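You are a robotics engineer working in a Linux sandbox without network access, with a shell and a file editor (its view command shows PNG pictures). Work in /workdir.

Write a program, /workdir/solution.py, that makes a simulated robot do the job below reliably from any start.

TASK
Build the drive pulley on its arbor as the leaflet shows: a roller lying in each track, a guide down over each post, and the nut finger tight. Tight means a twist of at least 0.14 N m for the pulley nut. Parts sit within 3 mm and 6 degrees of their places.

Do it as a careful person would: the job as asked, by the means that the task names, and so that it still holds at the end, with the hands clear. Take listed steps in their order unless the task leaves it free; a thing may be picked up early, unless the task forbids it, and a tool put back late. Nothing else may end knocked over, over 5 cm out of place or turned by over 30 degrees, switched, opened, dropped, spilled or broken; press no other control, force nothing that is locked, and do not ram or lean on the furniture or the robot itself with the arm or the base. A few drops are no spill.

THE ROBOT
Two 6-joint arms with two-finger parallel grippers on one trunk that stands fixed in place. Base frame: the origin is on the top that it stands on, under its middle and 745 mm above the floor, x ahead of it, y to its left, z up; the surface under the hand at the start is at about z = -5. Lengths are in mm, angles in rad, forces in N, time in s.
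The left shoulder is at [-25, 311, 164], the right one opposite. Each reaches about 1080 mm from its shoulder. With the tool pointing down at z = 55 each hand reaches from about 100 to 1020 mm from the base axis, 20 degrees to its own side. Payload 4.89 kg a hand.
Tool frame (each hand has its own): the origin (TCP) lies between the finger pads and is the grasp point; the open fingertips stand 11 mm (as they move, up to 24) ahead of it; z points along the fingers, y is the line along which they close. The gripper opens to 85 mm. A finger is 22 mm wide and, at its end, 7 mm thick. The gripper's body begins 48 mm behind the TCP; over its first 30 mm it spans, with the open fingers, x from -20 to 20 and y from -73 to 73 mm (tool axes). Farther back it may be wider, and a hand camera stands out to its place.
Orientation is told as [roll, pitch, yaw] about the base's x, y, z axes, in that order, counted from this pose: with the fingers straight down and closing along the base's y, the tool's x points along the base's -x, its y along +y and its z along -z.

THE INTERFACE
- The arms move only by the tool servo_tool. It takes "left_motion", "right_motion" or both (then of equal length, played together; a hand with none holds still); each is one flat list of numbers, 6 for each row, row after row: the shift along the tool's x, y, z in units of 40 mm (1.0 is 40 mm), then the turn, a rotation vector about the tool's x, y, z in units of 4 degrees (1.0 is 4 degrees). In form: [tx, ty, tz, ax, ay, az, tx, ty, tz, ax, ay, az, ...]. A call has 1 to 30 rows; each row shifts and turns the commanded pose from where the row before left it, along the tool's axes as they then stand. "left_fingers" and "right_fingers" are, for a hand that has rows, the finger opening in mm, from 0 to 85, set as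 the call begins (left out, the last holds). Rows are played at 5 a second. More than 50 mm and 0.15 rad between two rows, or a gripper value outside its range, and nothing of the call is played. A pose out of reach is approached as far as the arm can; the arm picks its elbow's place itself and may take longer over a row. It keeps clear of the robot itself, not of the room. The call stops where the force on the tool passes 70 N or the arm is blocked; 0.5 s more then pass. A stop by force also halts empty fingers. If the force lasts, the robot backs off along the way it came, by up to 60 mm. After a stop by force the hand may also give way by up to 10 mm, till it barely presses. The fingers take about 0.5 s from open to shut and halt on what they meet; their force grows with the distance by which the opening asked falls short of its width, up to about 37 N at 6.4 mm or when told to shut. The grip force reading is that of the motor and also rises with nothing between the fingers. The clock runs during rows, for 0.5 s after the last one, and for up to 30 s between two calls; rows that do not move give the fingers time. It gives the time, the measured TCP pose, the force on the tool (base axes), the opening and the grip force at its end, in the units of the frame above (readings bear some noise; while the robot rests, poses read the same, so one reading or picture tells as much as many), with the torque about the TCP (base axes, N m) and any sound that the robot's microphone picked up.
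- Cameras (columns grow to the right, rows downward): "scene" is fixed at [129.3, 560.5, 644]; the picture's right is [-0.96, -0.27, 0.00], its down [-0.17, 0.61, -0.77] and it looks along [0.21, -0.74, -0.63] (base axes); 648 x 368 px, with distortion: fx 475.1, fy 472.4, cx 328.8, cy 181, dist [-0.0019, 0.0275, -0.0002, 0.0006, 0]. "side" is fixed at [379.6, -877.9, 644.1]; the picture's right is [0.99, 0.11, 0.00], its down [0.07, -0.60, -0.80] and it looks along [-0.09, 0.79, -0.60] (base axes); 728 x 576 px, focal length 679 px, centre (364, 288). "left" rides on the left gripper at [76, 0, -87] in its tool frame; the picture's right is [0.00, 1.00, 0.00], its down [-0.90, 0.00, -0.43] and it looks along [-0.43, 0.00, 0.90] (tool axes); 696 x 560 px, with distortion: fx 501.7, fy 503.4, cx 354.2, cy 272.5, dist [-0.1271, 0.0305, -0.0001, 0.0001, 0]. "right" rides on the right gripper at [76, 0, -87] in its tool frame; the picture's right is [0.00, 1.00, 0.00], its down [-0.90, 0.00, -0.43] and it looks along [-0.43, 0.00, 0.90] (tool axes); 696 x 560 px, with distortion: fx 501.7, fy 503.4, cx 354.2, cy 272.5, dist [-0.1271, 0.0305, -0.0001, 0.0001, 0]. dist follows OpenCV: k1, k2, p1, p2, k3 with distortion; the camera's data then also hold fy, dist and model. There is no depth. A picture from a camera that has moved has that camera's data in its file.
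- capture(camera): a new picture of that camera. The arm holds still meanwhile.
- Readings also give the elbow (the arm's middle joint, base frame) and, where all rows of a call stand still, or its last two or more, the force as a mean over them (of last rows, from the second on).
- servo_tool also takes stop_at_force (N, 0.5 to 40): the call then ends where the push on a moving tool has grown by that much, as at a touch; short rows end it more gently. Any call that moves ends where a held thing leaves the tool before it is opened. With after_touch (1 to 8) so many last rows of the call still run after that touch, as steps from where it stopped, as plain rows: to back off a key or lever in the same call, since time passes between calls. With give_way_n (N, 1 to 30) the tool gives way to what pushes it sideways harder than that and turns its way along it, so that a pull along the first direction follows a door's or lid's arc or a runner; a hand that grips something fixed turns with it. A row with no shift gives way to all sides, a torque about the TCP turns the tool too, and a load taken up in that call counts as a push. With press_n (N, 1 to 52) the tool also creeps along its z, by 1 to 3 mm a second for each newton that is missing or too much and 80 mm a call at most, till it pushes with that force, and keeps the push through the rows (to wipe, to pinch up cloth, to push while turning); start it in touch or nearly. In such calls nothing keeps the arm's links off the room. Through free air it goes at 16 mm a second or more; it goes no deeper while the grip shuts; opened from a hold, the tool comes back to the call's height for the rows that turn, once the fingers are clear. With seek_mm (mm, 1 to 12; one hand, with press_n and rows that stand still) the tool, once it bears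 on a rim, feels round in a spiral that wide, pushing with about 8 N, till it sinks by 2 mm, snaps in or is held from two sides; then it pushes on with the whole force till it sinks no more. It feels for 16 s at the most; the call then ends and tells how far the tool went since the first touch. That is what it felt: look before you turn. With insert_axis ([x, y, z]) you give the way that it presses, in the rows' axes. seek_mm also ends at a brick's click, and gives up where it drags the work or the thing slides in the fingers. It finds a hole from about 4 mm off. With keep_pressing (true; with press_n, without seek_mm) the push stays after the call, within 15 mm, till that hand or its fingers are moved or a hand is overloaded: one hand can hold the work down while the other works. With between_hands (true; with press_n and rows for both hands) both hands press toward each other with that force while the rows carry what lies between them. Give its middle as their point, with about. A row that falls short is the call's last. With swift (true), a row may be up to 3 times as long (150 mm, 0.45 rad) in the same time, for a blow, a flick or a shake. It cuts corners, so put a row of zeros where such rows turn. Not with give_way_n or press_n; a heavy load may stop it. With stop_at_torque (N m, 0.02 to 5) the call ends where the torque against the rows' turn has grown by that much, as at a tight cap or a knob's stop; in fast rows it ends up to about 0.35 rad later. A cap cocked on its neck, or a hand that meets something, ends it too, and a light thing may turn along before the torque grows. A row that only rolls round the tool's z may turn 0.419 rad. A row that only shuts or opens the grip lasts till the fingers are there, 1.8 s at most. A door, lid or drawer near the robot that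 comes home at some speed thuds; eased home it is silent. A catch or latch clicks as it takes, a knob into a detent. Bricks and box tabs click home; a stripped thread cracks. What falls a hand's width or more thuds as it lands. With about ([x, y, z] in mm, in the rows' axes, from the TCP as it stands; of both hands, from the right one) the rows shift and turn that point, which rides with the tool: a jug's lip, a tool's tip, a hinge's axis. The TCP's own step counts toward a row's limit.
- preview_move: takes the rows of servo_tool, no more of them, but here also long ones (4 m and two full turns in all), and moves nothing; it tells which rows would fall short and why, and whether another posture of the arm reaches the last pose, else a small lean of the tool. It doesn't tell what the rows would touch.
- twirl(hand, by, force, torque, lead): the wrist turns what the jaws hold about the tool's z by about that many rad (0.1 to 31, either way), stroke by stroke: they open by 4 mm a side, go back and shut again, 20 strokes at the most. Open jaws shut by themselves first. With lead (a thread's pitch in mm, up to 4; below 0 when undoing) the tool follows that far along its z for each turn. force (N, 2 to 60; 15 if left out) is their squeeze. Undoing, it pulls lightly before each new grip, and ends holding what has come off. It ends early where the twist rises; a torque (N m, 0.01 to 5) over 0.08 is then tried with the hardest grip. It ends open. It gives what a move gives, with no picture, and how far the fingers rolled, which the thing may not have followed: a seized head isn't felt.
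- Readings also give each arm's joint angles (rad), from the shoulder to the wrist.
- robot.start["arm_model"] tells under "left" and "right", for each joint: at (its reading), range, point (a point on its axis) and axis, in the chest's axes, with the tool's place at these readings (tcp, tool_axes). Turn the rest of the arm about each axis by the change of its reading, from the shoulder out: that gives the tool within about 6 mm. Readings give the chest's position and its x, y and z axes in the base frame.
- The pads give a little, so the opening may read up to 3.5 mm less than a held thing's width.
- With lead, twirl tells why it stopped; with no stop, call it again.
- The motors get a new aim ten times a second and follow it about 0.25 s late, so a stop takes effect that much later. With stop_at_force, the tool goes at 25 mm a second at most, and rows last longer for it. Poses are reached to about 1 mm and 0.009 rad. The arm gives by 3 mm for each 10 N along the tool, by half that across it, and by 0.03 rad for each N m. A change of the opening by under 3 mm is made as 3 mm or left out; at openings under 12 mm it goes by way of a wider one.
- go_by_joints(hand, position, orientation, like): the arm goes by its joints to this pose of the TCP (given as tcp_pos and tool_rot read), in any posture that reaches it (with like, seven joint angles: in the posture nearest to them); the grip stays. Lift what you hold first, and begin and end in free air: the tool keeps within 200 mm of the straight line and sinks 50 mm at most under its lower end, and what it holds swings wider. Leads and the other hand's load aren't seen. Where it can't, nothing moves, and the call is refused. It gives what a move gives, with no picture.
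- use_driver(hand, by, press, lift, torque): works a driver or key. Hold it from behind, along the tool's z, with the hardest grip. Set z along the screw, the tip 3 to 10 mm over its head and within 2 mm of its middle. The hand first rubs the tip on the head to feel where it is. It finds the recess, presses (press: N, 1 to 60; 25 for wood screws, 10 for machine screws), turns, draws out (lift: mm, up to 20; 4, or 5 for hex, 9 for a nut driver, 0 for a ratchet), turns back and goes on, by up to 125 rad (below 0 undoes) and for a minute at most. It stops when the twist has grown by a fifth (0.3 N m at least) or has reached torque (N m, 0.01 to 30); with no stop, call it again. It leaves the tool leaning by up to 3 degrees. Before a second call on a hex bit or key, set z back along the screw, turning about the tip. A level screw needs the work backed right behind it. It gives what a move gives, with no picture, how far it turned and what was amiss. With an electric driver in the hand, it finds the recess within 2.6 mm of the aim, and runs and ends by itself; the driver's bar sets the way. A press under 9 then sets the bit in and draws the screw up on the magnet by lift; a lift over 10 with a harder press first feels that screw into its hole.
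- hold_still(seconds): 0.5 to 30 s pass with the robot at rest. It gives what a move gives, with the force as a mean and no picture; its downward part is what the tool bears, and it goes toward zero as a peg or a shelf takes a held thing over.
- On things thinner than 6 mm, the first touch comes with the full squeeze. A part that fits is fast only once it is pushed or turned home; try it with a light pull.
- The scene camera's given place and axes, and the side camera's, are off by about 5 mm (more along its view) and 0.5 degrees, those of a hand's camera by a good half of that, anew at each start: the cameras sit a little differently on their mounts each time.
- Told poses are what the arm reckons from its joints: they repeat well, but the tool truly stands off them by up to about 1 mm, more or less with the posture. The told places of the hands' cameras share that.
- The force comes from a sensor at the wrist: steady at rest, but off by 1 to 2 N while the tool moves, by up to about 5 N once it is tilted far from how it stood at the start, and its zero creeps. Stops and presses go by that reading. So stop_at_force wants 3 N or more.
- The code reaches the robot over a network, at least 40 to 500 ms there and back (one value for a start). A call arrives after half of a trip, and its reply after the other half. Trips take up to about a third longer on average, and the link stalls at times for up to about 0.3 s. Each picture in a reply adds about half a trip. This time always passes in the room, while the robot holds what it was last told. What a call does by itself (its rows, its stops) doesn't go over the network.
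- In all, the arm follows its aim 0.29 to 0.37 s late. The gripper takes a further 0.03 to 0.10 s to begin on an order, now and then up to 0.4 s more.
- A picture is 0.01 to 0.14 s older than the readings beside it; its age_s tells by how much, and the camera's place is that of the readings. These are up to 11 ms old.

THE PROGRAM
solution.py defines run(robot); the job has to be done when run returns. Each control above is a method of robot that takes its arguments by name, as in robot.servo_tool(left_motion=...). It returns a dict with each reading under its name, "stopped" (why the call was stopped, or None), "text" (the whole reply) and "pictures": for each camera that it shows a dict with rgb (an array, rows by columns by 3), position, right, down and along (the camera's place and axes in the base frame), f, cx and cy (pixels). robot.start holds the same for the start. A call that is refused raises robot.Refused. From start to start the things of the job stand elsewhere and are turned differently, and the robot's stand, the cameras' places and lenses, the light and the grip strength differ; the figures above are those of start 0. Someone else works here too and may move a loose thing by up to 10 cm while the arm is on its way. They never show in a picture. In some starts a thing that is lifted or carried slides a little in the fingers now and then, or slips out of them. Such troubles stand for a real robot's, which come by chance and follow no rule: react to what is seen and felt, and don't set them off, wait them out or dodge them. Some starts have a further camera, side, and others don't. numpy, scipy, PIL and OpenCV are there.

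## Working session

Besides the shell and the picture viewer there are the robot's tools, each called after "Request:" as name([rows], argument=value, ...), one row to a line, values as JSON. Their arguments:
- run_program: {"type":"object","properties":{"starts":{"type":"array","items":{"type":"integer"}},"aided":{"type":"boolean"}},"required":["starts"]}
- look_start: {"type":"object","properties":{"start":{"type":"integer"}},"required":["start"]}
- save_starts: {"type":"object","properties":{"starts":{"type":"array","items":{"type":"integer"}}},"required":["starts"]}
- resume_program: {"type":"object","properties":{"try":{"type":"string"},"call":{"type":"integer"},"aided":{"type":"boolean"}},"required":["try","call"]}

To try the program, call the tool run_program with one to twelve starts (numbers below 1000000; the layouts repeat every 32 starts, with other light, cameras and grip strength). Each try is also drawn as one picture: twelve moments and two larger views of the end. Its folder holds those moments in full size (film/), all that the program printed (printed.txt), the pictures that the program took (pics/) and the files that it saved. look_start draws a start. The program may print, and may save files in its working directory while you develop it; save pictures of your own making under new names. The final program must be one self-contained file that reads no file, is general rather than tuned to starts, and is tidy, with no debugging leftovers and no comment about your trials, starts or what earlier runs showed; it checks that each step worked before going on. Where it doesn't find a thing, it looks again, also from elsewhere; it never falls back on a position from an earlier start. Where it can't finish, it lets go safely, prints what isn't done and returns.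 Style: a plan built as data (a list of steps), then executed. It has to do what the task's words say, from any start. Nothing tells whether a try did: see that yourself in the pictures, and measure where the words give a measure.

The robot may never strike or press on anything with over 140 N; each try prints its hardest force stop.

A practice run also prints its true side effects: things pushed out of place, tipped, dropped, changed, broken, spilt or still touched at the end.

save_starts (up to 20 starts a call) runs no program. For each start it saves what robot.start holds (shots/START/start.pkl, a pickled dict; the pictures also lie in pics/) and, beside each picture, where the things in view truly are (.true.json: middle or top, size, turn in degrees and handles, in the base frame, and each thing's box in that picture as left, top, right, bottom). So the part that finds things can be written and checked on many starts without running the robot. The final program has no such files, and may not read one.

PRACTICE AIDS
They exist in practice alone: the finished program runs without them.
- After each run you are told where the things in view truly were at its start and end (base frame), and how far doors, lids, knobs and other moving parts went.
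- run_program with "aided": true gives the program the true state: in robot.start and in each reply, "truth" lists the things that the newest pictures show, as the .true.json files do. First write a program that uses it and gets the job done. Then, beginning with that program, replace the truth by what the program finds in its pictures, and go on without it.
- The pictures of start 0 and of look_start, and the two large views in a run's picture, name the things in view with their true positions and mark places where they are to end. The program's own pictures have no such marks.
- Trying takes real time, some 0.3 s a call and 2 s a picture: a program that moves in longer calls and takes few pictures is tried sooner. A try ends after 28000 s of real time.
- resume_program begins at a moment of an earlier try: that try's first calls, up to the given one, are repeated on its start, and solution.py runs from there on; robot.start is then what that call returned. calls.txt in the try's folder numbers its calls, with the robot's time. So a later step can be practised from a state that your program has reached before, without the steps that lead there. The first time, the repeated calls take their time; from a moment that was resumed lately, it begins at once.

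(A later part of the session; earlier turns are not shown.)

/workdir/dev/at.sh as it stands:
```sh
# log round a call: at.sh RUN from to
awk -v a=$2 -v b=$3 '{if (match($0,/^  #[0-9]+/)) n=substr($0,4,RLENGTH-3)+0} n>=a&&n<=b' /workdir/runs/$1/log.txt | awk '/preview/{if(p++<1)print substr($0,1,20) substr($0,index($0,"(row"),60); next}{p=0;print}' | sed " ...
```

Request:
run_program(starts=[8,15,16,17,18,19,22,23,26,27,29,31], aided=true)

```text
start 8: the program ran to its end; ended at 1444 s after 703 calls; force stops 0; side effects: none; picture: runs/027_start8/film.png
truly, at the start (base frame, mm): black spacer ring middle [416.0, -131.0, 13.0], turned -53.0 degrees; steel bush middle [94.0, -245.0, 10.0], turned 110.0 degrees; pulley half middle [216.0, 68.0, 15.0], turned 166.0 degrees; ramp plate middle [236.0, 284.0, -1.0], turned -161.0 degrees; pulley washer middle [447.0, -171.0, 12.0], turned -53.0 degrees; roller weight middle [293.0, -171.0, 13.0], turned 145.0 degrees; roller weight middle [288.0, -95.0, 11.0], turned -53.0 degrees; roller weight middle [182.0, -288.0, 3.0], turned 30.0 degrees; roller weight middle [424.0, -363.0, 3.0], turned 54.0 degrees; roller weight middle [377.0, -399.0, 3.0], turned 65.0 degrees; roller weight middle [273.0, -388.0, 3.0], turned 160.0 degrees; nylon guide middle [229.0, -278.0, 2.0], turned -48.0 degrees; nylon guide middle [73.0, 70.0, 2.0], turned -124.0 degrees; nylon guide middle [-49.0, 70.0, 2.0], turned 29.0 degrees; pulley nut middle [164.0, 231.0, -1.0], turned 127.0 degrees; leaflet middle [526.0, 30.0, 126.0], turned -54.0 degrees
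truly, at the end (base frame, mm): black spacer ring middle [245.0, -63.0, 25.0], turned -150.0 degrees; steel bush middle [245.0, -63.0, 43.0], turned 167.0 degrees; pulley half middle [245.0, -64.0, 48.0], turned 155.0 degrees; ramp plate middle [236.0, 284.0, -1.0], turned -161.0 degrees; pulley washer middle [447.0, -171.0, 12.0], turned -53.0 degrees; roller weight middle [268.0, -48.0, 49.0], turned -56.0 degrees; roller weight middle [248.0, -91.0, 49.0], turned 7.0 degrees; roller weight middle [270.0, -75.0, 49.0], turned 65.0 degrees; roller weight middle [222.0, -80.0, 49.0], turned 125.0 degrees; roller weight middle [220.0, -52.0, 49.0], turned 65.0 degrees; nylon guide middle [229.0, -278.0, 2.0], turned -48.0 degrees; nylon guide middle [73.0, 70.0, 2.0], turned -124.0 degrees; nylon guide middle [-49.0, 70.0, 2.0], turned 29.0 degrees; pulley nut middle [164.0, 231.0, -1.0], turned 127.0 degrees; roller board middle [303.0, -234.0, -1.0], turned -55.0 degrees; ring board middle [453.0, -179.0, 2.0], turned -53.0 degrees
! #128 v31 place: stopped in row 18 (left hand): the held thing left the tool; the commanded pose is now the
! #155 v37 take: the fingers missed the black spacer ring
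! #174 v41 take: the fingers missed the black spacer ring
! #199 v46 sink: the black spacer ring slipped out of the fingers
! #222 v51 place: stopped in row 11 (left hand): the held thing left the tool; the commanded pose is now the
! #356 v79 place: there is no way to bring the roller weight to its seat
! #575 v134 fetch: no ramp plate was found within reach
! #703 v168 fetch: no ramp plate was found within reach
Could not put the ramp plate on: no ramp plate was found within reach.
Not done: put the ramp plate on; push a guide down over post 1; push a guide down over post 2; push a guide down over post 3; put the washer on; screw the nut on finger tight; clear the hands away and check the pulley.
wall 1670 cpu 406 views 168 calls 703

start 15: the program ran to its end; ended at 2366 s after 1024 calls; force stops 0; side effects: none; picture: runs/027_start15/film.png
truly, at the start (base frame, mm): black spacer ring middle [344.0, -238.0, 11.0], turned -124.0 degrees; steel bush middle [188.0, -130.0, 8.0], turned -142.0 degrees; pulley half middle [150.0, 160.0, 13.0], turned -102.0 degrees; ramp plate middle [406.0, 132.0, -3.0], turned -65.0 degrees; pulley washer middle [316.0, -279.0, 10.0], turned -124.0 degrees; roller weight middle [432.0, -92.0, 1.0], turned -28.0 degrees; roller weight middle [382.0, -70.0, 1.0], turned 127.0 degrees; roller weight middle [136.0, -50.0, 1.0], turned -83.0 degrees; roller weight middle [268.0, 49.0, 1.0], turned 69.0 degrees; roller weight middle [8.0, -128.0, 1.0], turned -58.0 degrees; roller weight middle [135.0, -268.0, 9.0], turned -168.0 degrees; nylon guide middle [304.0, 237.0, 0.0], turned 33.0 degrees; nylon guide middle [172.0, 5.0, 0.0], turned 22.0 degrees; nylon guide middle [413.0, -27.0, 0.0], turned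 119.0 degrees; pulley nut middle [269.0, 144.0, -3.0], turned 149.0 degrees; leaflet middle [620.0, -73.0, 124.0], turned -93.0 degrees
truly, at the end (base frame, mm): black spacer ring middle [282.0, -61.0, 23.0], turned 15.0 degrees; steel bush middle [282.0, -62.0, 41.0], turned 169.0 degrees; pulley half middle [282.0, -62.0, 46.0], turned -168.0 degrees; ramp plate middle [282.0, -62.0, 65.0], turned -48.0 degrees; pulley washer middle [316.0, -279.0, 10.0], turned -124.0 degrees; roller weight middle [309.0, -57.0, 48.0], turned -78.0 degrees; roller weight middle [300.0, -83.0, 47.0], turned 42.0 degrees; roller weight middle [263.0, -41.0, 47.0], turned 42.0 degrees; roller weight middle [274.0, -88.0, 47.0], turned 160.0 degrees; roller weight middle [290.0, -36.0, 47.0], turned -18.0 degrees; roller weight middle [254.0, -68.0, 47.0], turned 103.0 degrees; nylon guide middle [249.0, -90.0, 66.0], turned -138.0 degrees; nylon guide middle [321.0, -75.0, 61.0], turned -18.0 degrees; nylon guide middle [273.0, -21.0, 61.0], turned 102.0 degrees; pulley nut middle [269.0, 144.0, -3.0], turned 149.0 degrees
! #131 v31 place: the black spacer ring would not go down
! #458 v105 fetch: no roller weight was found within reach
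! #510 v115 take: the fingers missed the nylon guide
! #542 v123 take: the fingers missed the nylon guide
! #583 v129 take: the fingers missed the nylon guide
! #601 v133 take: the fingers missed the nylon guide
! #642 v141 take: the fingers missed the nylon guide
! #673 v147 mount: the nylon guide does not sit as it should
! #853 v193 fetch: no nylon guide was found within reach
! #1024 v240 fetch: no nylon guide was found within reach
Could not push a guide down over post 3: no nylon guide was found within reach.
Not done: push a guide down over post 3; put the washer on; screw the nut on finger tight; clear the hands away and check the pulley.
wall 2464 cpu 532 views 240 calls 1024

start 16: the program ran to its end; ended at 1268 s after 509 calls; force stops 0; side effects: none; picture: runs/027_start16/film.png
truly, at the start (base frame, mm): black spacer ring middle [406.0, -265.0, 12.0], turned -95.0 degrees; steel bush middle [537.0, -353.0, 10.0], turned 50.0 degrees; pulley half middle [205.0, -11.0, 14.0], turned 170.0 degrees; ramp plate middle [468.0, 116.0, -1.0], turned 18.0 degrees; pulley washer middle [402.0, -315.0, 12.0], turned -95.0 degrees; roller weight middle [347.0, -389.0, 1.0], turned -126.0 degrees; roller weight middle [293.0, -342.0, 10.0], turned -106.0 degrees; roller weight middle [221.0, -460.0, 2.0], turned -2.0 degrees; roller weight middle [132.0, -291.0, 2.0], turned 143.0 degrees; roller weight middle [326.0, -127.0, 10.0], turned 133.0 degrees; roller weight middle [385.0, -478.0, 2.0], turned 10.0 degrees; nylon guide middle [340.0, -12.0, 1.0], turned 174.0 degrees; nylon guide middle [261.0, -146.0, 1.0], turned -138.0 degrees; nylon guide middle [186.0, -196.0, 1.0], turned 3.0 degrees; pulley nut middle [203.0,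 -153.0, -1.0], turned 125.0 degrees; leaflet middle [645.0, -79.0, 125.0], turned -98.0 degrees
truly, at the end (base frame, mm): black spacer ring middle [364.0, -125.0, 24.0], turned 153.0 degrees; steel bush middle [364.0, -125.0, 43.0], turned 150.0 degrees; pulley half middle [364.0, -125.0, 47.0], turned 114.0 degrees; ramp plate middle [364.0, -125.0, 66.0], turned -5.0 degrees; pulley washer middle [364.0, -125.0, 74.0], turned -33.0 degrees; roller weight middle [337.0, -122.0, 49.0], turned -97.0 degrees; roller weight middle [375.0, -150.0, 49.0], turned -156.0 degrees; roller weight middle [353.0, -100.0, 48.0], turned -157.0 degrees; roller weight middle [392.0, -128.0, 49.0], turned -96.0 degrees; roller weight middle [381.0, -103.0, 49.0], turned 144.0 degrees; roller weight middle [347.0, -148.0, 48.0], turned -36.0 degrees; nylon guide middle [361.0, -166.0, 63.0], turned -96.0 degrees; nylon guide middle [402.0, -108.0, 63.0], turned 24.0 degrees; nylon guide middle [330.0, -101.0, 63.0], turned 145.0 degrees; pulley nut middle [364.0, -125.0, 81.0], turned 98.0 degrees; ring board middle [401.0, -325.0, 2.0], turned -95.0 degrees
The pulley is built.
wall 1384 cpu 125 views 96 calls 509

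start 17: the program ran to its end; ended at 1080 s after 503 calls; force stops 0; side effects: none; picture: runs/027_start17/film.png
truly, at the start (base frame, mm): black spacer ring middle [401.0, -125.0, 16.0], turned -79.0 degrees; steel bush middle [140.0, -131.0, 14.0], turned -46.0 degrees; pulley half middle [186.0, 148.0, 18.0], turned -84.0 degrees; ramp plate middle [365.0, 188.0, 3.0], turned -39.0 degrees; pulley washer middle [410.0, -174.0, 16.0], turned -79.0 degrees; roller weight middle [316.0, -149.0, 14.0], turned -169.0 degrees; roller weight middle [128.0, 21.0, 6.0], turned -88.0 degrees; roller weight middle [460.0, -18.0, 6.0], turned -103.0 degrees; roller weight middle [141.0, -176.0, 6.0], turned 72.0 degrees; roller weight middle [159.0, -318.0, 6.0], turned 141.0 degrees; roller weight middle [250.0, -55.0, 5.0], turned -112.0 degrees; nylon guide middle [367.0, 306.0, 5.0], turned 27.0 degrees; nylon guide middle [244.0, 18.0, 5.0], turned -49.0 degrees; nylon guide middle [486.0, -139.0, 5.0], turned -113.0 degrees; pulley nut middle [115.0, 256.0, 3.0], turned -116.0 degrees; leaflet middle [640.0, 58.0, 129.0], turned -78.0 degrees
truly, at the end (base frame, mm): black spacer ring middle [320.0, 9.0, 28.0], turned -11.0 degrees; steel bush middle [319.0, 8.0, 47.0], turned -50.0 degrees; pulley half middle [320.0, 9.0, 51.0], turned -114.0 degrees; ramp plate middle [320.0, 9.0, 70.0], turned 6.0 degrees; pulley washer middle [319.0, 8.0, 78.0], turned -17.0 degrees; roller weight middle [348.0, 12.0, 52.0], turned -84.0 degrees; roller weight middle [303.0, 32.0, 52.0], turned -144.0 degrees; roller weight middle [336.0, -13.0, 52.0], turned -144.0 degrees; roller weight middle [292.0, 6.0, 52.0], turned -84.0 degrees;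 roller weight middle [331.0, 35.0, 52.0], turned -23.0 degrees; nylon guide middle [282.0, 25.0, 67.0], turned 157.0 degrees; nylon guide middle [353.0, 34.0, 67.0], turned 36.0 degrees; nylon guide middle [324.0, -33.0, 67.0], turned -84.0 degrees; pulley nut middle [320.0, 8.0, 85.0], turned -126.0 degrees; roller board middle [289.0, -190.0, 2.0], turned -80.0 degrees; ring board middle [412.0, -184.0, 6.0], turned -79.0 degrees
! #376 v80 place: stopped in row 10 (right hand): the held thing left the tool; the commanded pose is now th
The pulley is built.
wall 1289 cpu 133 views 108 calls 503

start 18: the program ran to its end; ended at 966 s after 558 calls; force stops 0; side effects: none; picture: runs/027_start18/film.png
truly, at the start (base frame, mm): black spacer ring middle [415.0, -251.0, 11.0], turned -92.0 degrees; steel bush middle [262.0, -75.0, 9.0], turned -14.0 degrees; pulley half middle [138.0, 4.0, 13.0], turned 179.0 degrees; ramp plate middle [425.0, 182.0, -2.0], turned -59.0 degrees; pulley washer middle [413.0, -301.0, 11.0], turned -92.0 degrees; roller weight middle [255.0, -139.0, 2.0], turned -177.0 degrees; roller weight middle [331.0, -71.0, 10.0], turned 179.0 degrees; roller weight middle [422.0, -90.0, 10.0], turned -159.0 degrees; roller weight middle [199.0, -215.0, 2.0], turned -146.0 degrees; roller weight middle [491.0, -206.0, 2.0], turned -125.0 degrees; roller weight middle [264.0, -468.0, 2.0], turned -40.0 degrees; nylon guide middle [199.0, -168.0, 0.0], turned 108.0 degrees; nylon guide middle [251.0, 89.0, 0.0], turned 140.0 degrees; nylon guide middle [427.0, -169.0, 0.0], turned -151.0 degrees; pulley nut middle [297.0, -12.0, -2.0], turned -44.0 degrees; leaflet middle [691.0, -167.0, 124.0], turned -92.0 degrees
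truly, at the end (base frame, mm): black spacer ring middle [370.0, -95.0, 23.0], turned 66.0 degrees; steel bush middle [370.0, -95.0, 42.0], turned -29.0 degrees; pulley half middle [370.0, -95.0, 46.0], turned 180.0 degrees; ramp plate middle [370.0, -95.0, 65.0], turned 180.0 degrees; pulley washer middle [413.0, -301.0, 11.0], turned -92.0 degrees; roller weight middle [385.0, -119.0, 48.0], turned -150.0 degrees; roller weight middle [384.0, -71.0, 47.0], turned 151.0 degrees; roller weight middle [356.0, -70.0, 47.0], turned 30.0 degrees; roller weight middle [356.0, -119.0, 48.0], turned 150.0 degrees; roller weight middle [343.0, -95.0, 48.0], turned 90.0 degrees; roller weight middle [399.0, -95.0, 48.0], turned -90.0 degrees; nylon guide middle [199.0, -168.0, 0.0], turned 108.0 degrees; nylon guide middle [376.0, 85.0, 0.0], turned 45.0 degrees; nylon guide middle [494.0, 23.0, 0.0], turned 135.0 degrees; pulley nut middle [297.0, -12.0, -2.0], turned -44.0 degrees; roller board middle [299.0, -283.0, -3.0], turned -92.0 degrees
! #381 v77 mount: the nylon guide would not go home
! #388 v77 mount: the nylon guide would not go home
! #399 v80 mount: the nylon guide does not sit as it should
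! #441 v86 place: the nylon guide would not go down
! #496 v95 place: the nylon guide would not go down
! #551 v104 place: the nylon guide would not go down
Could not push a guide down over post 1: the nylon guide would not go down.
Not done: push a guide down over post 1; push a guide down over post 2; push a guide down over post 3; put the washer on; screw the nut on finger tight; clear the hands away and check the pulley.
wall 1235 cpu 139 views 105 calls 558

start 19: the program ran to its end; ended at 1059 s after 460 calls; force stops 0; side effects: none; picture: runs/027_start19/film.png
truly, at the start (base frame, mm): black spacer ring middle [411.0, -159.0, 13.0], turned -106.0 degrees; steel bush middle [268.0, -163.0, 18.0], turned 5.0 degrees; pulley half middle [207.0, 239.0, 15.0], turned -83.0 degrees; ramp plate middle [415.0, 31.0, -1.0], turned -35.0 degrees; pulley washer middle [397.0, -207.0, 12.0], turned -106.0 degrees; roller weight middle [408.0, -397.0, 3.0], turned -48.0 degrees; roller weight middle [33.0, -174.0, 3.0], turned -171.0 degrees; roller weight middle [343.0, -404.0, 3.0], turned 150.0 degrees; roller weight middle [156.0, -301.0, 11.0], turned -103.0 degrees; roller weight middle [116.0, -9.0, 3.0], turned 5.0 degrees; roller weight middle [190.0, -29.0, 3.0], turned 69.0 degrees; nylon guide middle [99.0, 102.0, 2.0], turned -142.0 degrees; nylon guide middle [320.0, 82.0, 2.0], turned -41.0 degrees; nylon guide middle [191.0, -357.0, 2.0], turned 125.0 degrees; pulley nut middle [69.0, 49.0, -1.0], turned -77.0 degrees; leaflet middle [592.0, -125.0, 126.0], turned -101.0 degrees
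truly, at the end (base frame, mm): black spacer ring middle [297.0, -49.0, 24.0], turned -98.0 degrees; steel bush middle [297.0, -48.0, 43.0], turned 15.0 degrees; pulley half middle [298.0, -48.0, 47.0], turned -112.0 degrees; ramp plate middle [297.0, -48.0, 67.0], turned -112.0 degrees; pulley washer middle [298.0, -49.0, 74.0], turned -113.0 degrees; roller weight middle [281.0, -26.0, 49.0], turned 38.0 degrees; roller weight middle [326.0, -45.0, 49.0], turned -82.0 degrees; roller weight middle [309.0, -23.0, 49.0], turned 158.0 degrees; roller weight middle [315.0, -70.0, 49.0], turned -142.0 degrees; roller weight middle [270.0, -51.0, 49.0], turned -82.0 degrees; roller weight middle [287.0, -74.0, 49.0], turned 158.0 degrees; nylon guide middle [304.0, -89.0, 63.0], turned -81.0 degrees; nylon guide middle [259.0, -32.0, 63.0], turned 158.0 degrees; nylon guide middle [330.0, -22.0, 63.0], turned 38.0 degrees; pulley nut middle [297.0, -48.0, 81.0], turned -159.0 degrees; ring board middle [394.0, -217.0, 2.0], turned -106.0 degrees
The pulley is built.
wall 1207 cpu 115 views 96 calls 460

start 22: the program ran to its end; ended at 1121 s after 526 calls; force stops 0; side effects: none; picture: runs/027_start22/film.png
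truly, at the start (base frame, mm): black spacer ring middle [439.0, -34.0, 18.0], turned -129.0 degrees; steel bush middle [273.0, 15.0, 24.0], turned 86.0 degrees; pulley half middle [230.0, 262.0, 20.0], turned -180.0 degrees; ramp plate middle [452.0, 216.0, 5.0], turned -23.0 degrees; pulley washer middle [408.0, -73.0, 18.0], turned -129.0 degrees; roller weight middle [329.0, 231.0, 8.0], turned 52.0 degrees; roller weight middle [121.0, 40.0, 8.0], turned -97.0 degrees; roller weight middle [193.0, 73.0, 8.0], turned 115.0 degrees; roller weight middle [496.0, 105.0, 8.0], turned -68.0 degrees; roller weight middle [285.0, -288.0, 8.0], turned -158.0 degrees; roller weight middle [323.0, -212.0, 8.0], turned 45.0 degrees; nylon guide middle [245.0, 128.0, 7.0], turned 97.0 degrees; nylon guide middle [134.0, 115.0, 7.0], turned 85.0 degrees; nylon guide middle [174.0, 170.0, 7.0], turned -109.0 degrees; pulley nut middle [418.0, 373.0, 4.0], turned 87.0 degrees; leaflet middle [643.0, 66.0, 131.0], turned -104.0 degrees
truly, at the end (base frame, mm): black spacer ring middle [335.0, 104.0, 30.0], turned -33.0 degrees; steel bush middle [335.0, 104.0, 49.0], turned 48.0 degrees; pulley half middle [336.0, 105.0, 53.0], turned 140.0 degrees; ramp plate middle [335.0, 104.0, 72.0], turned 21.0 degrees; pulley washer middle [335.0, 104.0, 79.0], turned -33.0 degrees; roller weight middle [341.0, 132.0, 54.0], turned -10.0 degrees; roller weight middle [315.0, 122.0, 54.0], turned 51.0 degrees; roller weight middle [362.0, 114.0, 54.0], turned 110.0 degrees; roller weight middle [357.0, 87.0, 54.0], turned -131.0 degrees; roller weight middle [331.0, 78.0, 54.0], turned -9.0 degrees; roller weight middle [309.0, 95.0, 54.0], turned 110.0 degrees; nylon guide middle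 [351.0, 66.0, 69.0], turned -69.0 degrees; nylon guide middle [295.0, 111.0, 69.0], turned 171.0 degrees; nylon guide middle [362.0, 136.0, 69.0], turned 51.0 degrees; pulley nut middle [335.0, 104.0, 87.0], turned 124.0 degrees; ring board middle [401.0, -80.0, 7.0], turned -129.0 degrees
! #136 v34 fetch: stopped in row 18 (right hand): the arm was blocked (arm near the robot's body); the comma
! #174 v40 fetch: stopped in row 8 (left hand): the arm was blocked (arm near the other arm); the commanded 
The pulley is built.
wall 1285 cpu 109 views 106 calls 526

start 23: the program ran to its end; ended at 1033 s after 484 calls; force stops 0; side effects: none; picture: runs/027_start23/film.png
truly, at the start (base frame, mm): black spacer ring middle [371.0, -188.0, 16.0], turned -88.0 degrees; steel bush middle [339.0, -224.0, 16.0], turned 97.0 degrees; pulley half middle [124.0, 180.0, 18.0], turned 73.0 degrees; ramp plate middle [295.0, 145.0, 3.0], turned 126.0 degrees; pulley washer middle [373.0, -238.0, 16.0], turned -88.0 degrees; roller weight middle [234.0, -388.0, 7.0], turned -56.0 degrees; roller weight middle [461.0, -166.0, 7.0], turned 32.0 degrees; roller weight middle [132.0, 29.0, 7.0], turned 123.0 degrees; roller weight middle [184.0, -110.0, 7.0], turned 143.0 degrees; roller weight middle [171.0, -207.0, 5.0], turned 111.0 degrees; roller weight middle [414.0, -105.0, 7.0], turned -149.0 degrees; nylon guide middle [150.0, -221.0, 5.0], turned 180.0 degrees; nylon guide middle [433.0, -40.0, 5.0], turned -116.0 degrees; nylon guide middle [146.0, -371.0, 5.0], turned 15.0 degrees; pulley nut middle [206.0, -32.0, 3.0], turned -129.0 degrees; leaflet middle [610.0, -20.0, 130.0], turned -93.0 degrees
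truly, at the end (base frame, mm): black spacer ring middle [310.0, -56.0, 28.0], turned 137.0 degrees; steel bush middle [504.0, -3.0, 15.0], turned -135.0 degrees; pulley half middle [124.0, 180.0, 18.0], turned 73.0 degrees; ramp plate middle [295.0, 145.0, 3.0], turned 126.0 degrees; pulley washer middle [373.0, -238.0, 16.0], turned -88.0 degrees; roller weight middle [234.0, -388.0, 7.0], turned -56.0 degrees; roller weight middle [461.0, -166.0, 7.0], turned 32.0 degrees; roller weight middle [132.0, 29.0, 7.0], turned 123.0 degrees; roller weight middle [184.0, -110.0, 7.0], turned 143.0 degrees; roller weight middle [171.0, -207.0, 5.0], turned 111.0 degrees; roller weight middle [414.0, -105.0, 7.0], turned -149.0 degrees; nylon guide middle [150.0, -221.0, 5.0], turned 180.0 degrees; nylon guide middle [433.0, -40.0, 5.0], turned -116.0 degrees; nylon guide middle [146.0, -371.0, 5.0], turned 15.0 degrees; pulley nut middle [206.0, -32.0, 3.0], turned -129.0 degrees
! #137 v34 place: stopped in row 14 (left hand): the held thing left the tool; the commanded pose is now the
! #319 v87 fetch: no steel bush was found within reach
! #484 v135 fetch: no steel bush was found within reach
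Could not put the bush on the spacer ring: no steel bush was found within reach.
Not done: put the bush on the spacer ring; press the pulley half onto the bush; lay a roller in track 1; lay a roller in track 2; lay a roller in track 3; lay a roller in track 4; lay a roller in track 5; lay a roller in track 6; put the ramp plate on; push a guide down over post 1; push a guide down over post 2; push a guide down over post 3; put the washer on; screw the nut on finger tight; clear the hands away and check the pulley.
wall 1275 cpu 335 views 135 calls 484

start 26: the program ran to its end; ended at 1061 s after 500 calls; force stops 0; side effects: none; picture: runs/027_start26/film.png
truly, at the start (base frame, mm): black spacer ring middle [405.0, -127.0, 15.0], turned -83.0 degrees; steel bush middle [458.0, -15.0, 13.0], turned 137.0 degrees; pulley half middle [205.0, 251.0, 17.0], turned 24.0 degrees; ramp plate middle [412.0, 215.0, 2.0], turned 114.0 degrees; pulley washer middle [411.0, -177.0, 15.0], turned -83.0 degrees; roller weight middle [202.0, -329.0, 5.0], turned 120.0 degrees; roller weight middle [273.0, -355.0, 5.0], turned -166.0 degrees; roller weight middle [409.0, -41.0, 5.0], turned 95.0 degrees; roller weight middle [179.0, 128.0, 5.0], turned 135.0 degrees; roller weight middle [264.0, 106.0, 5.0], turned 56.0 degrees; roller weight middle [376.0, -7.0, 13.0], turned -174.0 degrees; nylon guide middle [517.0, -76.0, 4.0], turned -155.0 degrees; nylon guide middle [481.0, -224.0, 4.0], turned -36.0 degrees; nylon guide middle [103.0, -39.0, 4.0], turned -92.0 degrees; pulley nut middle [174.0, -74.0, 2.0], turned -125.0 degrees; leaflet middle [647.0, -43.0, 128.0], turned -85.0 degrees
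truly, at the end (base frame, mm): black spacer ring middle [324.0, 1.0, 27.0], turned 177.0 degrees; steel bush middle [324.0, 1.0, 46.0], turned 147.0 degrees; pulley half middle [324.0, 1.0, 50.0], turned 6.0 degrees; ramp plate middle [324.0, 1.0, 69.0], turned 6.0 degrees; pulley washer middle [324.0, 1.0, 77.0], turned -93.0 degrees; roller weight middle [297.0, -2.0, 52.0], turned 96.0 degrees; roller weight middle [313.0, -24.0, 52.0], turned 156.0 degrees; roller weight middle [335.0, 27.0, 52.0], turned -24.0 degrees; roller weight middle [308.0, 24.0, 51.0], turned 36.0 degrees; roller weight middle [341.0, -22.0, 52.0], turned -143.0 degrees; nylon guide middle [358.0, 26.0, 66.0], turned 36.0 degrees; nylon guide middle [329.0, -40.0, 66.0], turned -84.0 degrees; nylon guide middle [286.0, 18.0, 66.0], turned 157.0 degrees; pulley nut middle [324.0, 1.0, 84.0], turned -101.0 degrees; roller board middle [281.0, -195.0, 1.0], turned -84.0 degrees; ring board middle [412.0, -187.0, 5.0], turned -83.0 degrees
! #281 v61 place: stopped in row 10 (left hand): the held thing left the tool; the commanded pose is now the
The pulley is built.
wall 1328 cpu 121 views 105 calls 500

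start 27: the program ran to its end; ended at 1008 s after 487 calls; force stops 0; side effects: none; picture: runs/027_start27/film.png
truly, at the start (base frame, mm): black spacer ring middle [425.0, -252.0, 14.0], turned -91.0 degrees; steel bush middle [124.0, -157.0, 12.0], turned -89.0 degrees; pulley half middle [152.0, 50.0, 16.0], turned -81.0 degrees; ramp plate middle [409.0, 98.0, 1.0], turned -134.0 degrees; pulley washer middle [425.0, -302.0, 14.0], turned -91.0 degrees; roller weight middle [401.0, -449.0, 4.0], turned 110.0 degrees; roller weight middle [231.0, -150.0, 4.0], turned -76.0 degrees; roller weight middle [352.0, -216.0, 12.0], turned 177.0 degrees; roller weight middle [545.0, -106.0, 4.0], turned 153.0 degrees; roller weight middle [262.0, -439.0, 4.0], turned -151.0 degrees; roller weight middle [281.0, -129.0, 4.0], turned -93.0 degrees; nylon guide middle [303.0, -93.0, 3.0], turned 81.0 degrees; nylon guide middle [368.0, -6.0, 3.0], turned -1.0 degrees; nylon guide middle [150.0, -202.0, 3.0], turned -11.0 degrees; pulley nut middle [177.0, -67.0, 0.0], turned 77.0 degrees; leaflet middle [673.0, -57.0, 127.0], turned -91.0 degrees
truly, at the end (base frame, mm): black spacer ring middle [369.0, -100.0, 26.0], turned 72.0 degrees; steel bush middle [370.0, -100.0, 45.0], turned -122.0 degrees; pulley half middle [370.0, -100.0, 49.0], turned -121.0 degrees; ramp plate middle [369.0, -100.0, 68.0], turned -121.0 degrees; pulley washer middle [370.0, -100.0, 76.0], turned 30.0 degrees; roller weight middle [398.0, -100.0, 50.0], turned -91.0 degrees; roller weight middle [343.0, -99.0, 50.0], turned 90.0 degrees; roller weight middle [355.0, -123.0, 50.0], turned -31.0 degrees; roller weight middle [385.0, -75.0, 50.0], turned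 -31.0 degrees; roller weight middle [357.0, -75.0, 50.0], turned 29.0 degrees; roller weight middle [383.0, -124.0, 50.0], turned 27.0 degrees; nylon guide middle [334.0, -78.0, 65.0], turned 149.0 degrees; nylon guide middle [407.0, -80.0, 65.0], turned 29.0 degrees; nylon guide middle [369.0, -141.0, 65.0], turned -91.0 degrees; pulley nut middle [370.0, -100.0, 83.0], turned 87.0 degrees; roller board middle [312.0, -295.0, 0.0], turned -88.0 degrees
! #262 v57 take: the fingers missed the roller weight
The pulley is built.
wall 1211 cpu 119 views 99 calls 487

start 29: the program ran to its end; ended at 1123 s after 511 calls; force stops 0; side effects: none; picture: runs/027_start29/film.png
truly, at the start (base frame, mm): black spacer ring middle [444.0, -305.0, 11.0], turned -93.0 degrees; steel bush middle [247.0, -463.0, 9.0], turned 64.0 degrees; pulley half middle [177.0, -62.0, 13.0], turned -169.0 degrees; ramp plate middle [468.0, 14.0, -2.0], turned 161.0 degrees; pulley washer middle [441.0, -355.0, 11.0], turned -93.0 degrees; roller weight middle [128.0, -311.0, 1.0], turned -126.0 degrees; roller weight middle [154.0, -226.0, 1.0], turned 126.0 degrees; roller weight middle [475.0, -241.0, 1.0], turned 66.0 degrees; roller weight middle [464.0, -94.0, 1.0], turned -114.0 degrees; roller weight middle [346.0, -427.0, 1.0], turned 153.0 degrees; roller weight middle [426.0, -226.0, 1.0], turned 40.0 degrees; nylon guide middle [368.0, 20.0, 0.0], turned 51.0 degrees; nylon guide middle [360.0, -245.0, 0.0], turned -124.0 degrees; nylon guide middle [214.0, 86.0, 0.0], turned -65.0 degrees; pulley nut middle [459.0, -164.0, -2.0], turned -155.0 degrees; leaflet middle [663.0, -242.0, 124.0], turned -86.0 degrees
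truly, at the end (base frame, mm): black spacer ring middle [349.0, -133.0, 23.0], turned 174.0 degrees; steel bush middle [349.0, -133.0, 42.0], turned 113.0 degrees; pulley half middle [349.0, -133.0, 46.0], turned -89.0 degrees; ramp plate middle [349.0, -133.0, 65.0], turned -88.0 degrees; pulley washer middle [349.0, -134.0, 73.0], turned -163.0 degrees; roller weight middle [325.0, -119.0, 48.0], turned 62.0 degrees; roller weight middle [349.0, -105.0, 48.0], turned -179.0 degrees; roller weight middle [350.0, -161.0, 48.0], turned 2.0 degrees; roller weight middle [374.0, -147.0, 48.0], turned -119.0 degrees; roller weight middle [373.0, -119.0, 47.0], turned -59.0 degrees; roller weight middle [326.0, -148.0, 47.0], turned -59.0 degrees; nylon guide middle [368.0, -97.0, 62.0], turned 61.0 degrees; nylon guide middle [371.0, -169.0, 62.0], turned -58.0 degrees; nylon guide middle [308.0, -134.0, 62.0], turned -178.0 degrees; pulley nut middle [349.0, -133.0, 80.0], turned 94.0 degrees; roller board middle [259.0, -313.0, -3.0], turned -98.0 degrees
! #153 v38 place: stopped in row 7 (right hand): the held thing left the tool; the commanded pose is now the
The pulley is built.
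wall 1442 cpu 154 views 108 calls 511

start 31: the program ran to its end; ended at 1014 s after 460 calls; force stops 0; side effects: none; picture: runs/027_start31/film.png
truly, at the start (base frame, mm): black spacer ring middle [373.0, -309.0, 13.0], turned -91.0 degrees; steel bush middle [422.0, -233.0, 10.0], turned 176.0 degrees; pulley half middle [244.0, -33.0, 15.0], turned -118.0 degrees; ramp plate middle [457.0, 137.0, -1.0], turned -168.0 degrees; pulley washer middle [372.0, -359.0, 12.0], turned -91.0 degrees; roller weight middle [243.0, -499.0, 3.0], turned -87.0 degrees; roller weight middle [487.0, -62.0, 3.0], turned 138.0 degrees; roller weight middle [137.0, -289.0, 3.0], turned -26.0 degrees; roller weight middle [482.0, -139.0, 3.0], turned -6.0 degrees; roller weight middle [199.0, -378.0, 11.0], turned -132.0 degrees; roller weight middle [305.0, -218.0, 11.0], turned -119.0 degrees; nylon guide middle [191.0, -155.0, 2.0], turned -108.0 degrees; nylon guide middle [364.0, 5.0, 2.0], turned 153.0 degrees; nylon guide middle [343.0, -512.0, 2.0], turned 84.0 degrees; pulley nut middle [260.0, 130.0, -1.0], turned -51.0 degrees; leaflet middle [627.0, -206.0, 126.0], turned -90.0 degrees
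truly, at the end (base frame, mm): black spacer ring middle [320.0, -173.0, 25.0], turned 61.0 degrees; steel bush middle [320.0, -174.0, 43.0], turned -169.0 degrees; pulley half middle [320.0, -174.0, 48.0], turned -164.0 degrees; ramp plate middle [320.0, -173.0, 67.0], turned -164.0 degrees; pulley washer middle [320.0, -173.0, 74.0], turned -66.0 degrees; roller weight middle [340.0, -193.0, 49.0], turned -134.0 degrees; roller weight middle [294.0, -181.0, 49.0], turned -74.0 degrees; roller weight middle [313.0, -200.0, 49.0], turned -14.0 degrees; roller weight middle [348.0, -166.0, 49.0], turned -74.0 degrees; nylon guide middle [360.0, -183.0, 64.0], turned -14.0 degrees; nylon guide middle [292.0, -203.0, 64.0], turned -134.0 degrees; nylon guide middle [309.0, -133.0, 64.0], turned 106.0 degrees; pulley nut middle [320.0, -173.0, 82.0], turned -95.0 degrees; roller board middle [227.0, -355.0, -1.0], turned -94.0 degrees; ring board middle [372.0, -369.0, 2.0], turned -91.0 degrees; leaflet middle [627.0, -206.0, 126.0], turned -90.0 degrees
The pulley is built.
wall 1258 cpu 131 views 95 calls 460
```

```bash
cd /workdir; grep -n "survey" runs/027_start8/log.txt | grep '>' | cut -c1-900; sh dev/at.sh 027_start8 440 470 200 | head -60
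```

```text
70: > survey cpu 38.9 arbor[245 -63  -7]0.86 leaflet[529  30  -7]0.00 board[ 454 -179   -7]0.97 board[ 303 -235   -7]0.96 half[216  68  -6]0.73 spacer[ 418 -132   10]0.75 washer[ 447 -170    9]0.97 roller[ 424 -363    2]0.77 roller[ 293 -170   10]0.73 roller[289 -94  10]0.81 roller[ 378 -399    2]0.81 roller[ 274 -388    3]0.76 guide[ 230 -278    1]0.81 bush[  94 -245   10]0.67 guide[-49  70   1]0.76 guide[74 70  1]0.70 plate[238 284  -7]0.91 nut[164 231  -1]0.85 roller[ 182 -290    2]0.82
  #441 left 7 {'left': 85.0} [322.3, -183.9, 149.7] F [-0.9, 1.0, 1.3] o 85.3  
  view 97 left fetch
 > study roller[ 294 -170   10]0.82 guide[ 230 -278    2]0.60
  #444 left 16 {'left': 31.0} [296.5, -167.3, 87.9] F [-0.7, 0.2, 1.0] o 31.7  
  view 98 left reach_for
 > locate roller weight [ 293.79 -170.12   12.94] up [-1.   -0.04 -0.04] 0.79
 > reach_for roller weight [ 293.55 -169.93   12.98] moved [-0.1   0.17  2.54] [ 2.  -1.4 -0.7] foot 10.4 m 0.79 ('left', (0.4), 31, True)
  #447 left 3 {'left': 31.0} [294.5, -168.6, 71.4] F [-0.7, 0.2, 1.4] o 31.7  
  #448 left 11 {'saf': 5.0} [295.3, -168.0, 40.7] F [-0.1, 0.0, 1.0] o 31.7  
  #449 left 3 {'left': 10.0} [295.3, -168.0, 40.7] F [-0.2, -0.1, 1.0] o 17.3  
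  #450 left 3  [295.5, -167.7, 70.8] F [-0.4, 0.3, 0.2] o 17.3  
 > take
 > fetch
  #452 left 27  [265.5, -49.0, 143.6] F [-0.4, -0.2, 0.8] o 17.3  
  view 99 left measure_hold
 > measure_hold [-0.85 -0.    0.  ] [-0.  -0.   0.2]
 > measure_stack arbor [-0.19 -0.6   0.  ] -0.0 pulley half [-0.21 -0.56  0.  ] -0.1
  #454 left 1  [264.5, -49.2, 140.3] F [0.1, -0.2, 0.5] o 17.3  
  #455 left 26 {'saf': 4} [264.7, -50.0, 82.8] F [-0.3, 0.4, 0.8] o 16.9  
 > sink True off goal [-0.   -0.24  5.79]
  #456 left 3 {'left': 20.3} [264.7, -49.9, 82.8] F [-0.6, 0.0, 0.8] o 20.2  
  #457 left 7  [264.7, -49.7, 147.3] F [-0.6, 0.3, -0.3] o 20.2  
 > place
  view 100 left mount
 > measure_stack arbor [0.17 0.11 0.  ] 0.0 pulley half [0.19 0.11 0.  ] 0.0
 > sits roller weight True m 0.84 c 0.92 off [-0.64 -0.67  0.  ]
 > mount roller weight ==============================
  #460 left 13 {'left': 85.0} [264.9, 300.8, 132.2] F [-1.1, 0.1, -0.3] o 85.3  
  view 101 left fetch
 > study plate[237 284  -7]0.94 nut[163 231   0]0.74
 > reach_for ramp plate [236.63 284.47  -6.55] moved [0. 0. 0.] [0. 0. 0.] foot 0.8 m 0.51 None
  #463 left 7 {'left': 85.0} [214.2, 250.5, 129.7] F [-0.3, 0.2, 0.9] o 85.3  
  view 102 left fetch
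 > study plate[236 284  -6]0.90 nut[163 231   0]0.79
 > reach_for ramp plate [236.41 283.85  -5.86] moved [0. 0. 0.] [0. 0. 0.] foot 1.5 m 0.82 None
  #466 left 13 {'left': 85.0} [275.5, -63.3, 350.9] F [-0.7, 0.5, 0.6] o 85.3  
  view 103 left fetch
 > study washer[ 450 -173    9]0.84 guide[ 230 -279    1]0.65
  #469 left 11 {'left': 85.0} [539.3, -206.3, 351.0] F [-1.7, 0.5, -0.3] o 85.3  
  view 104 left fetch
 > study washer[ 447 -170    9]0.97
```

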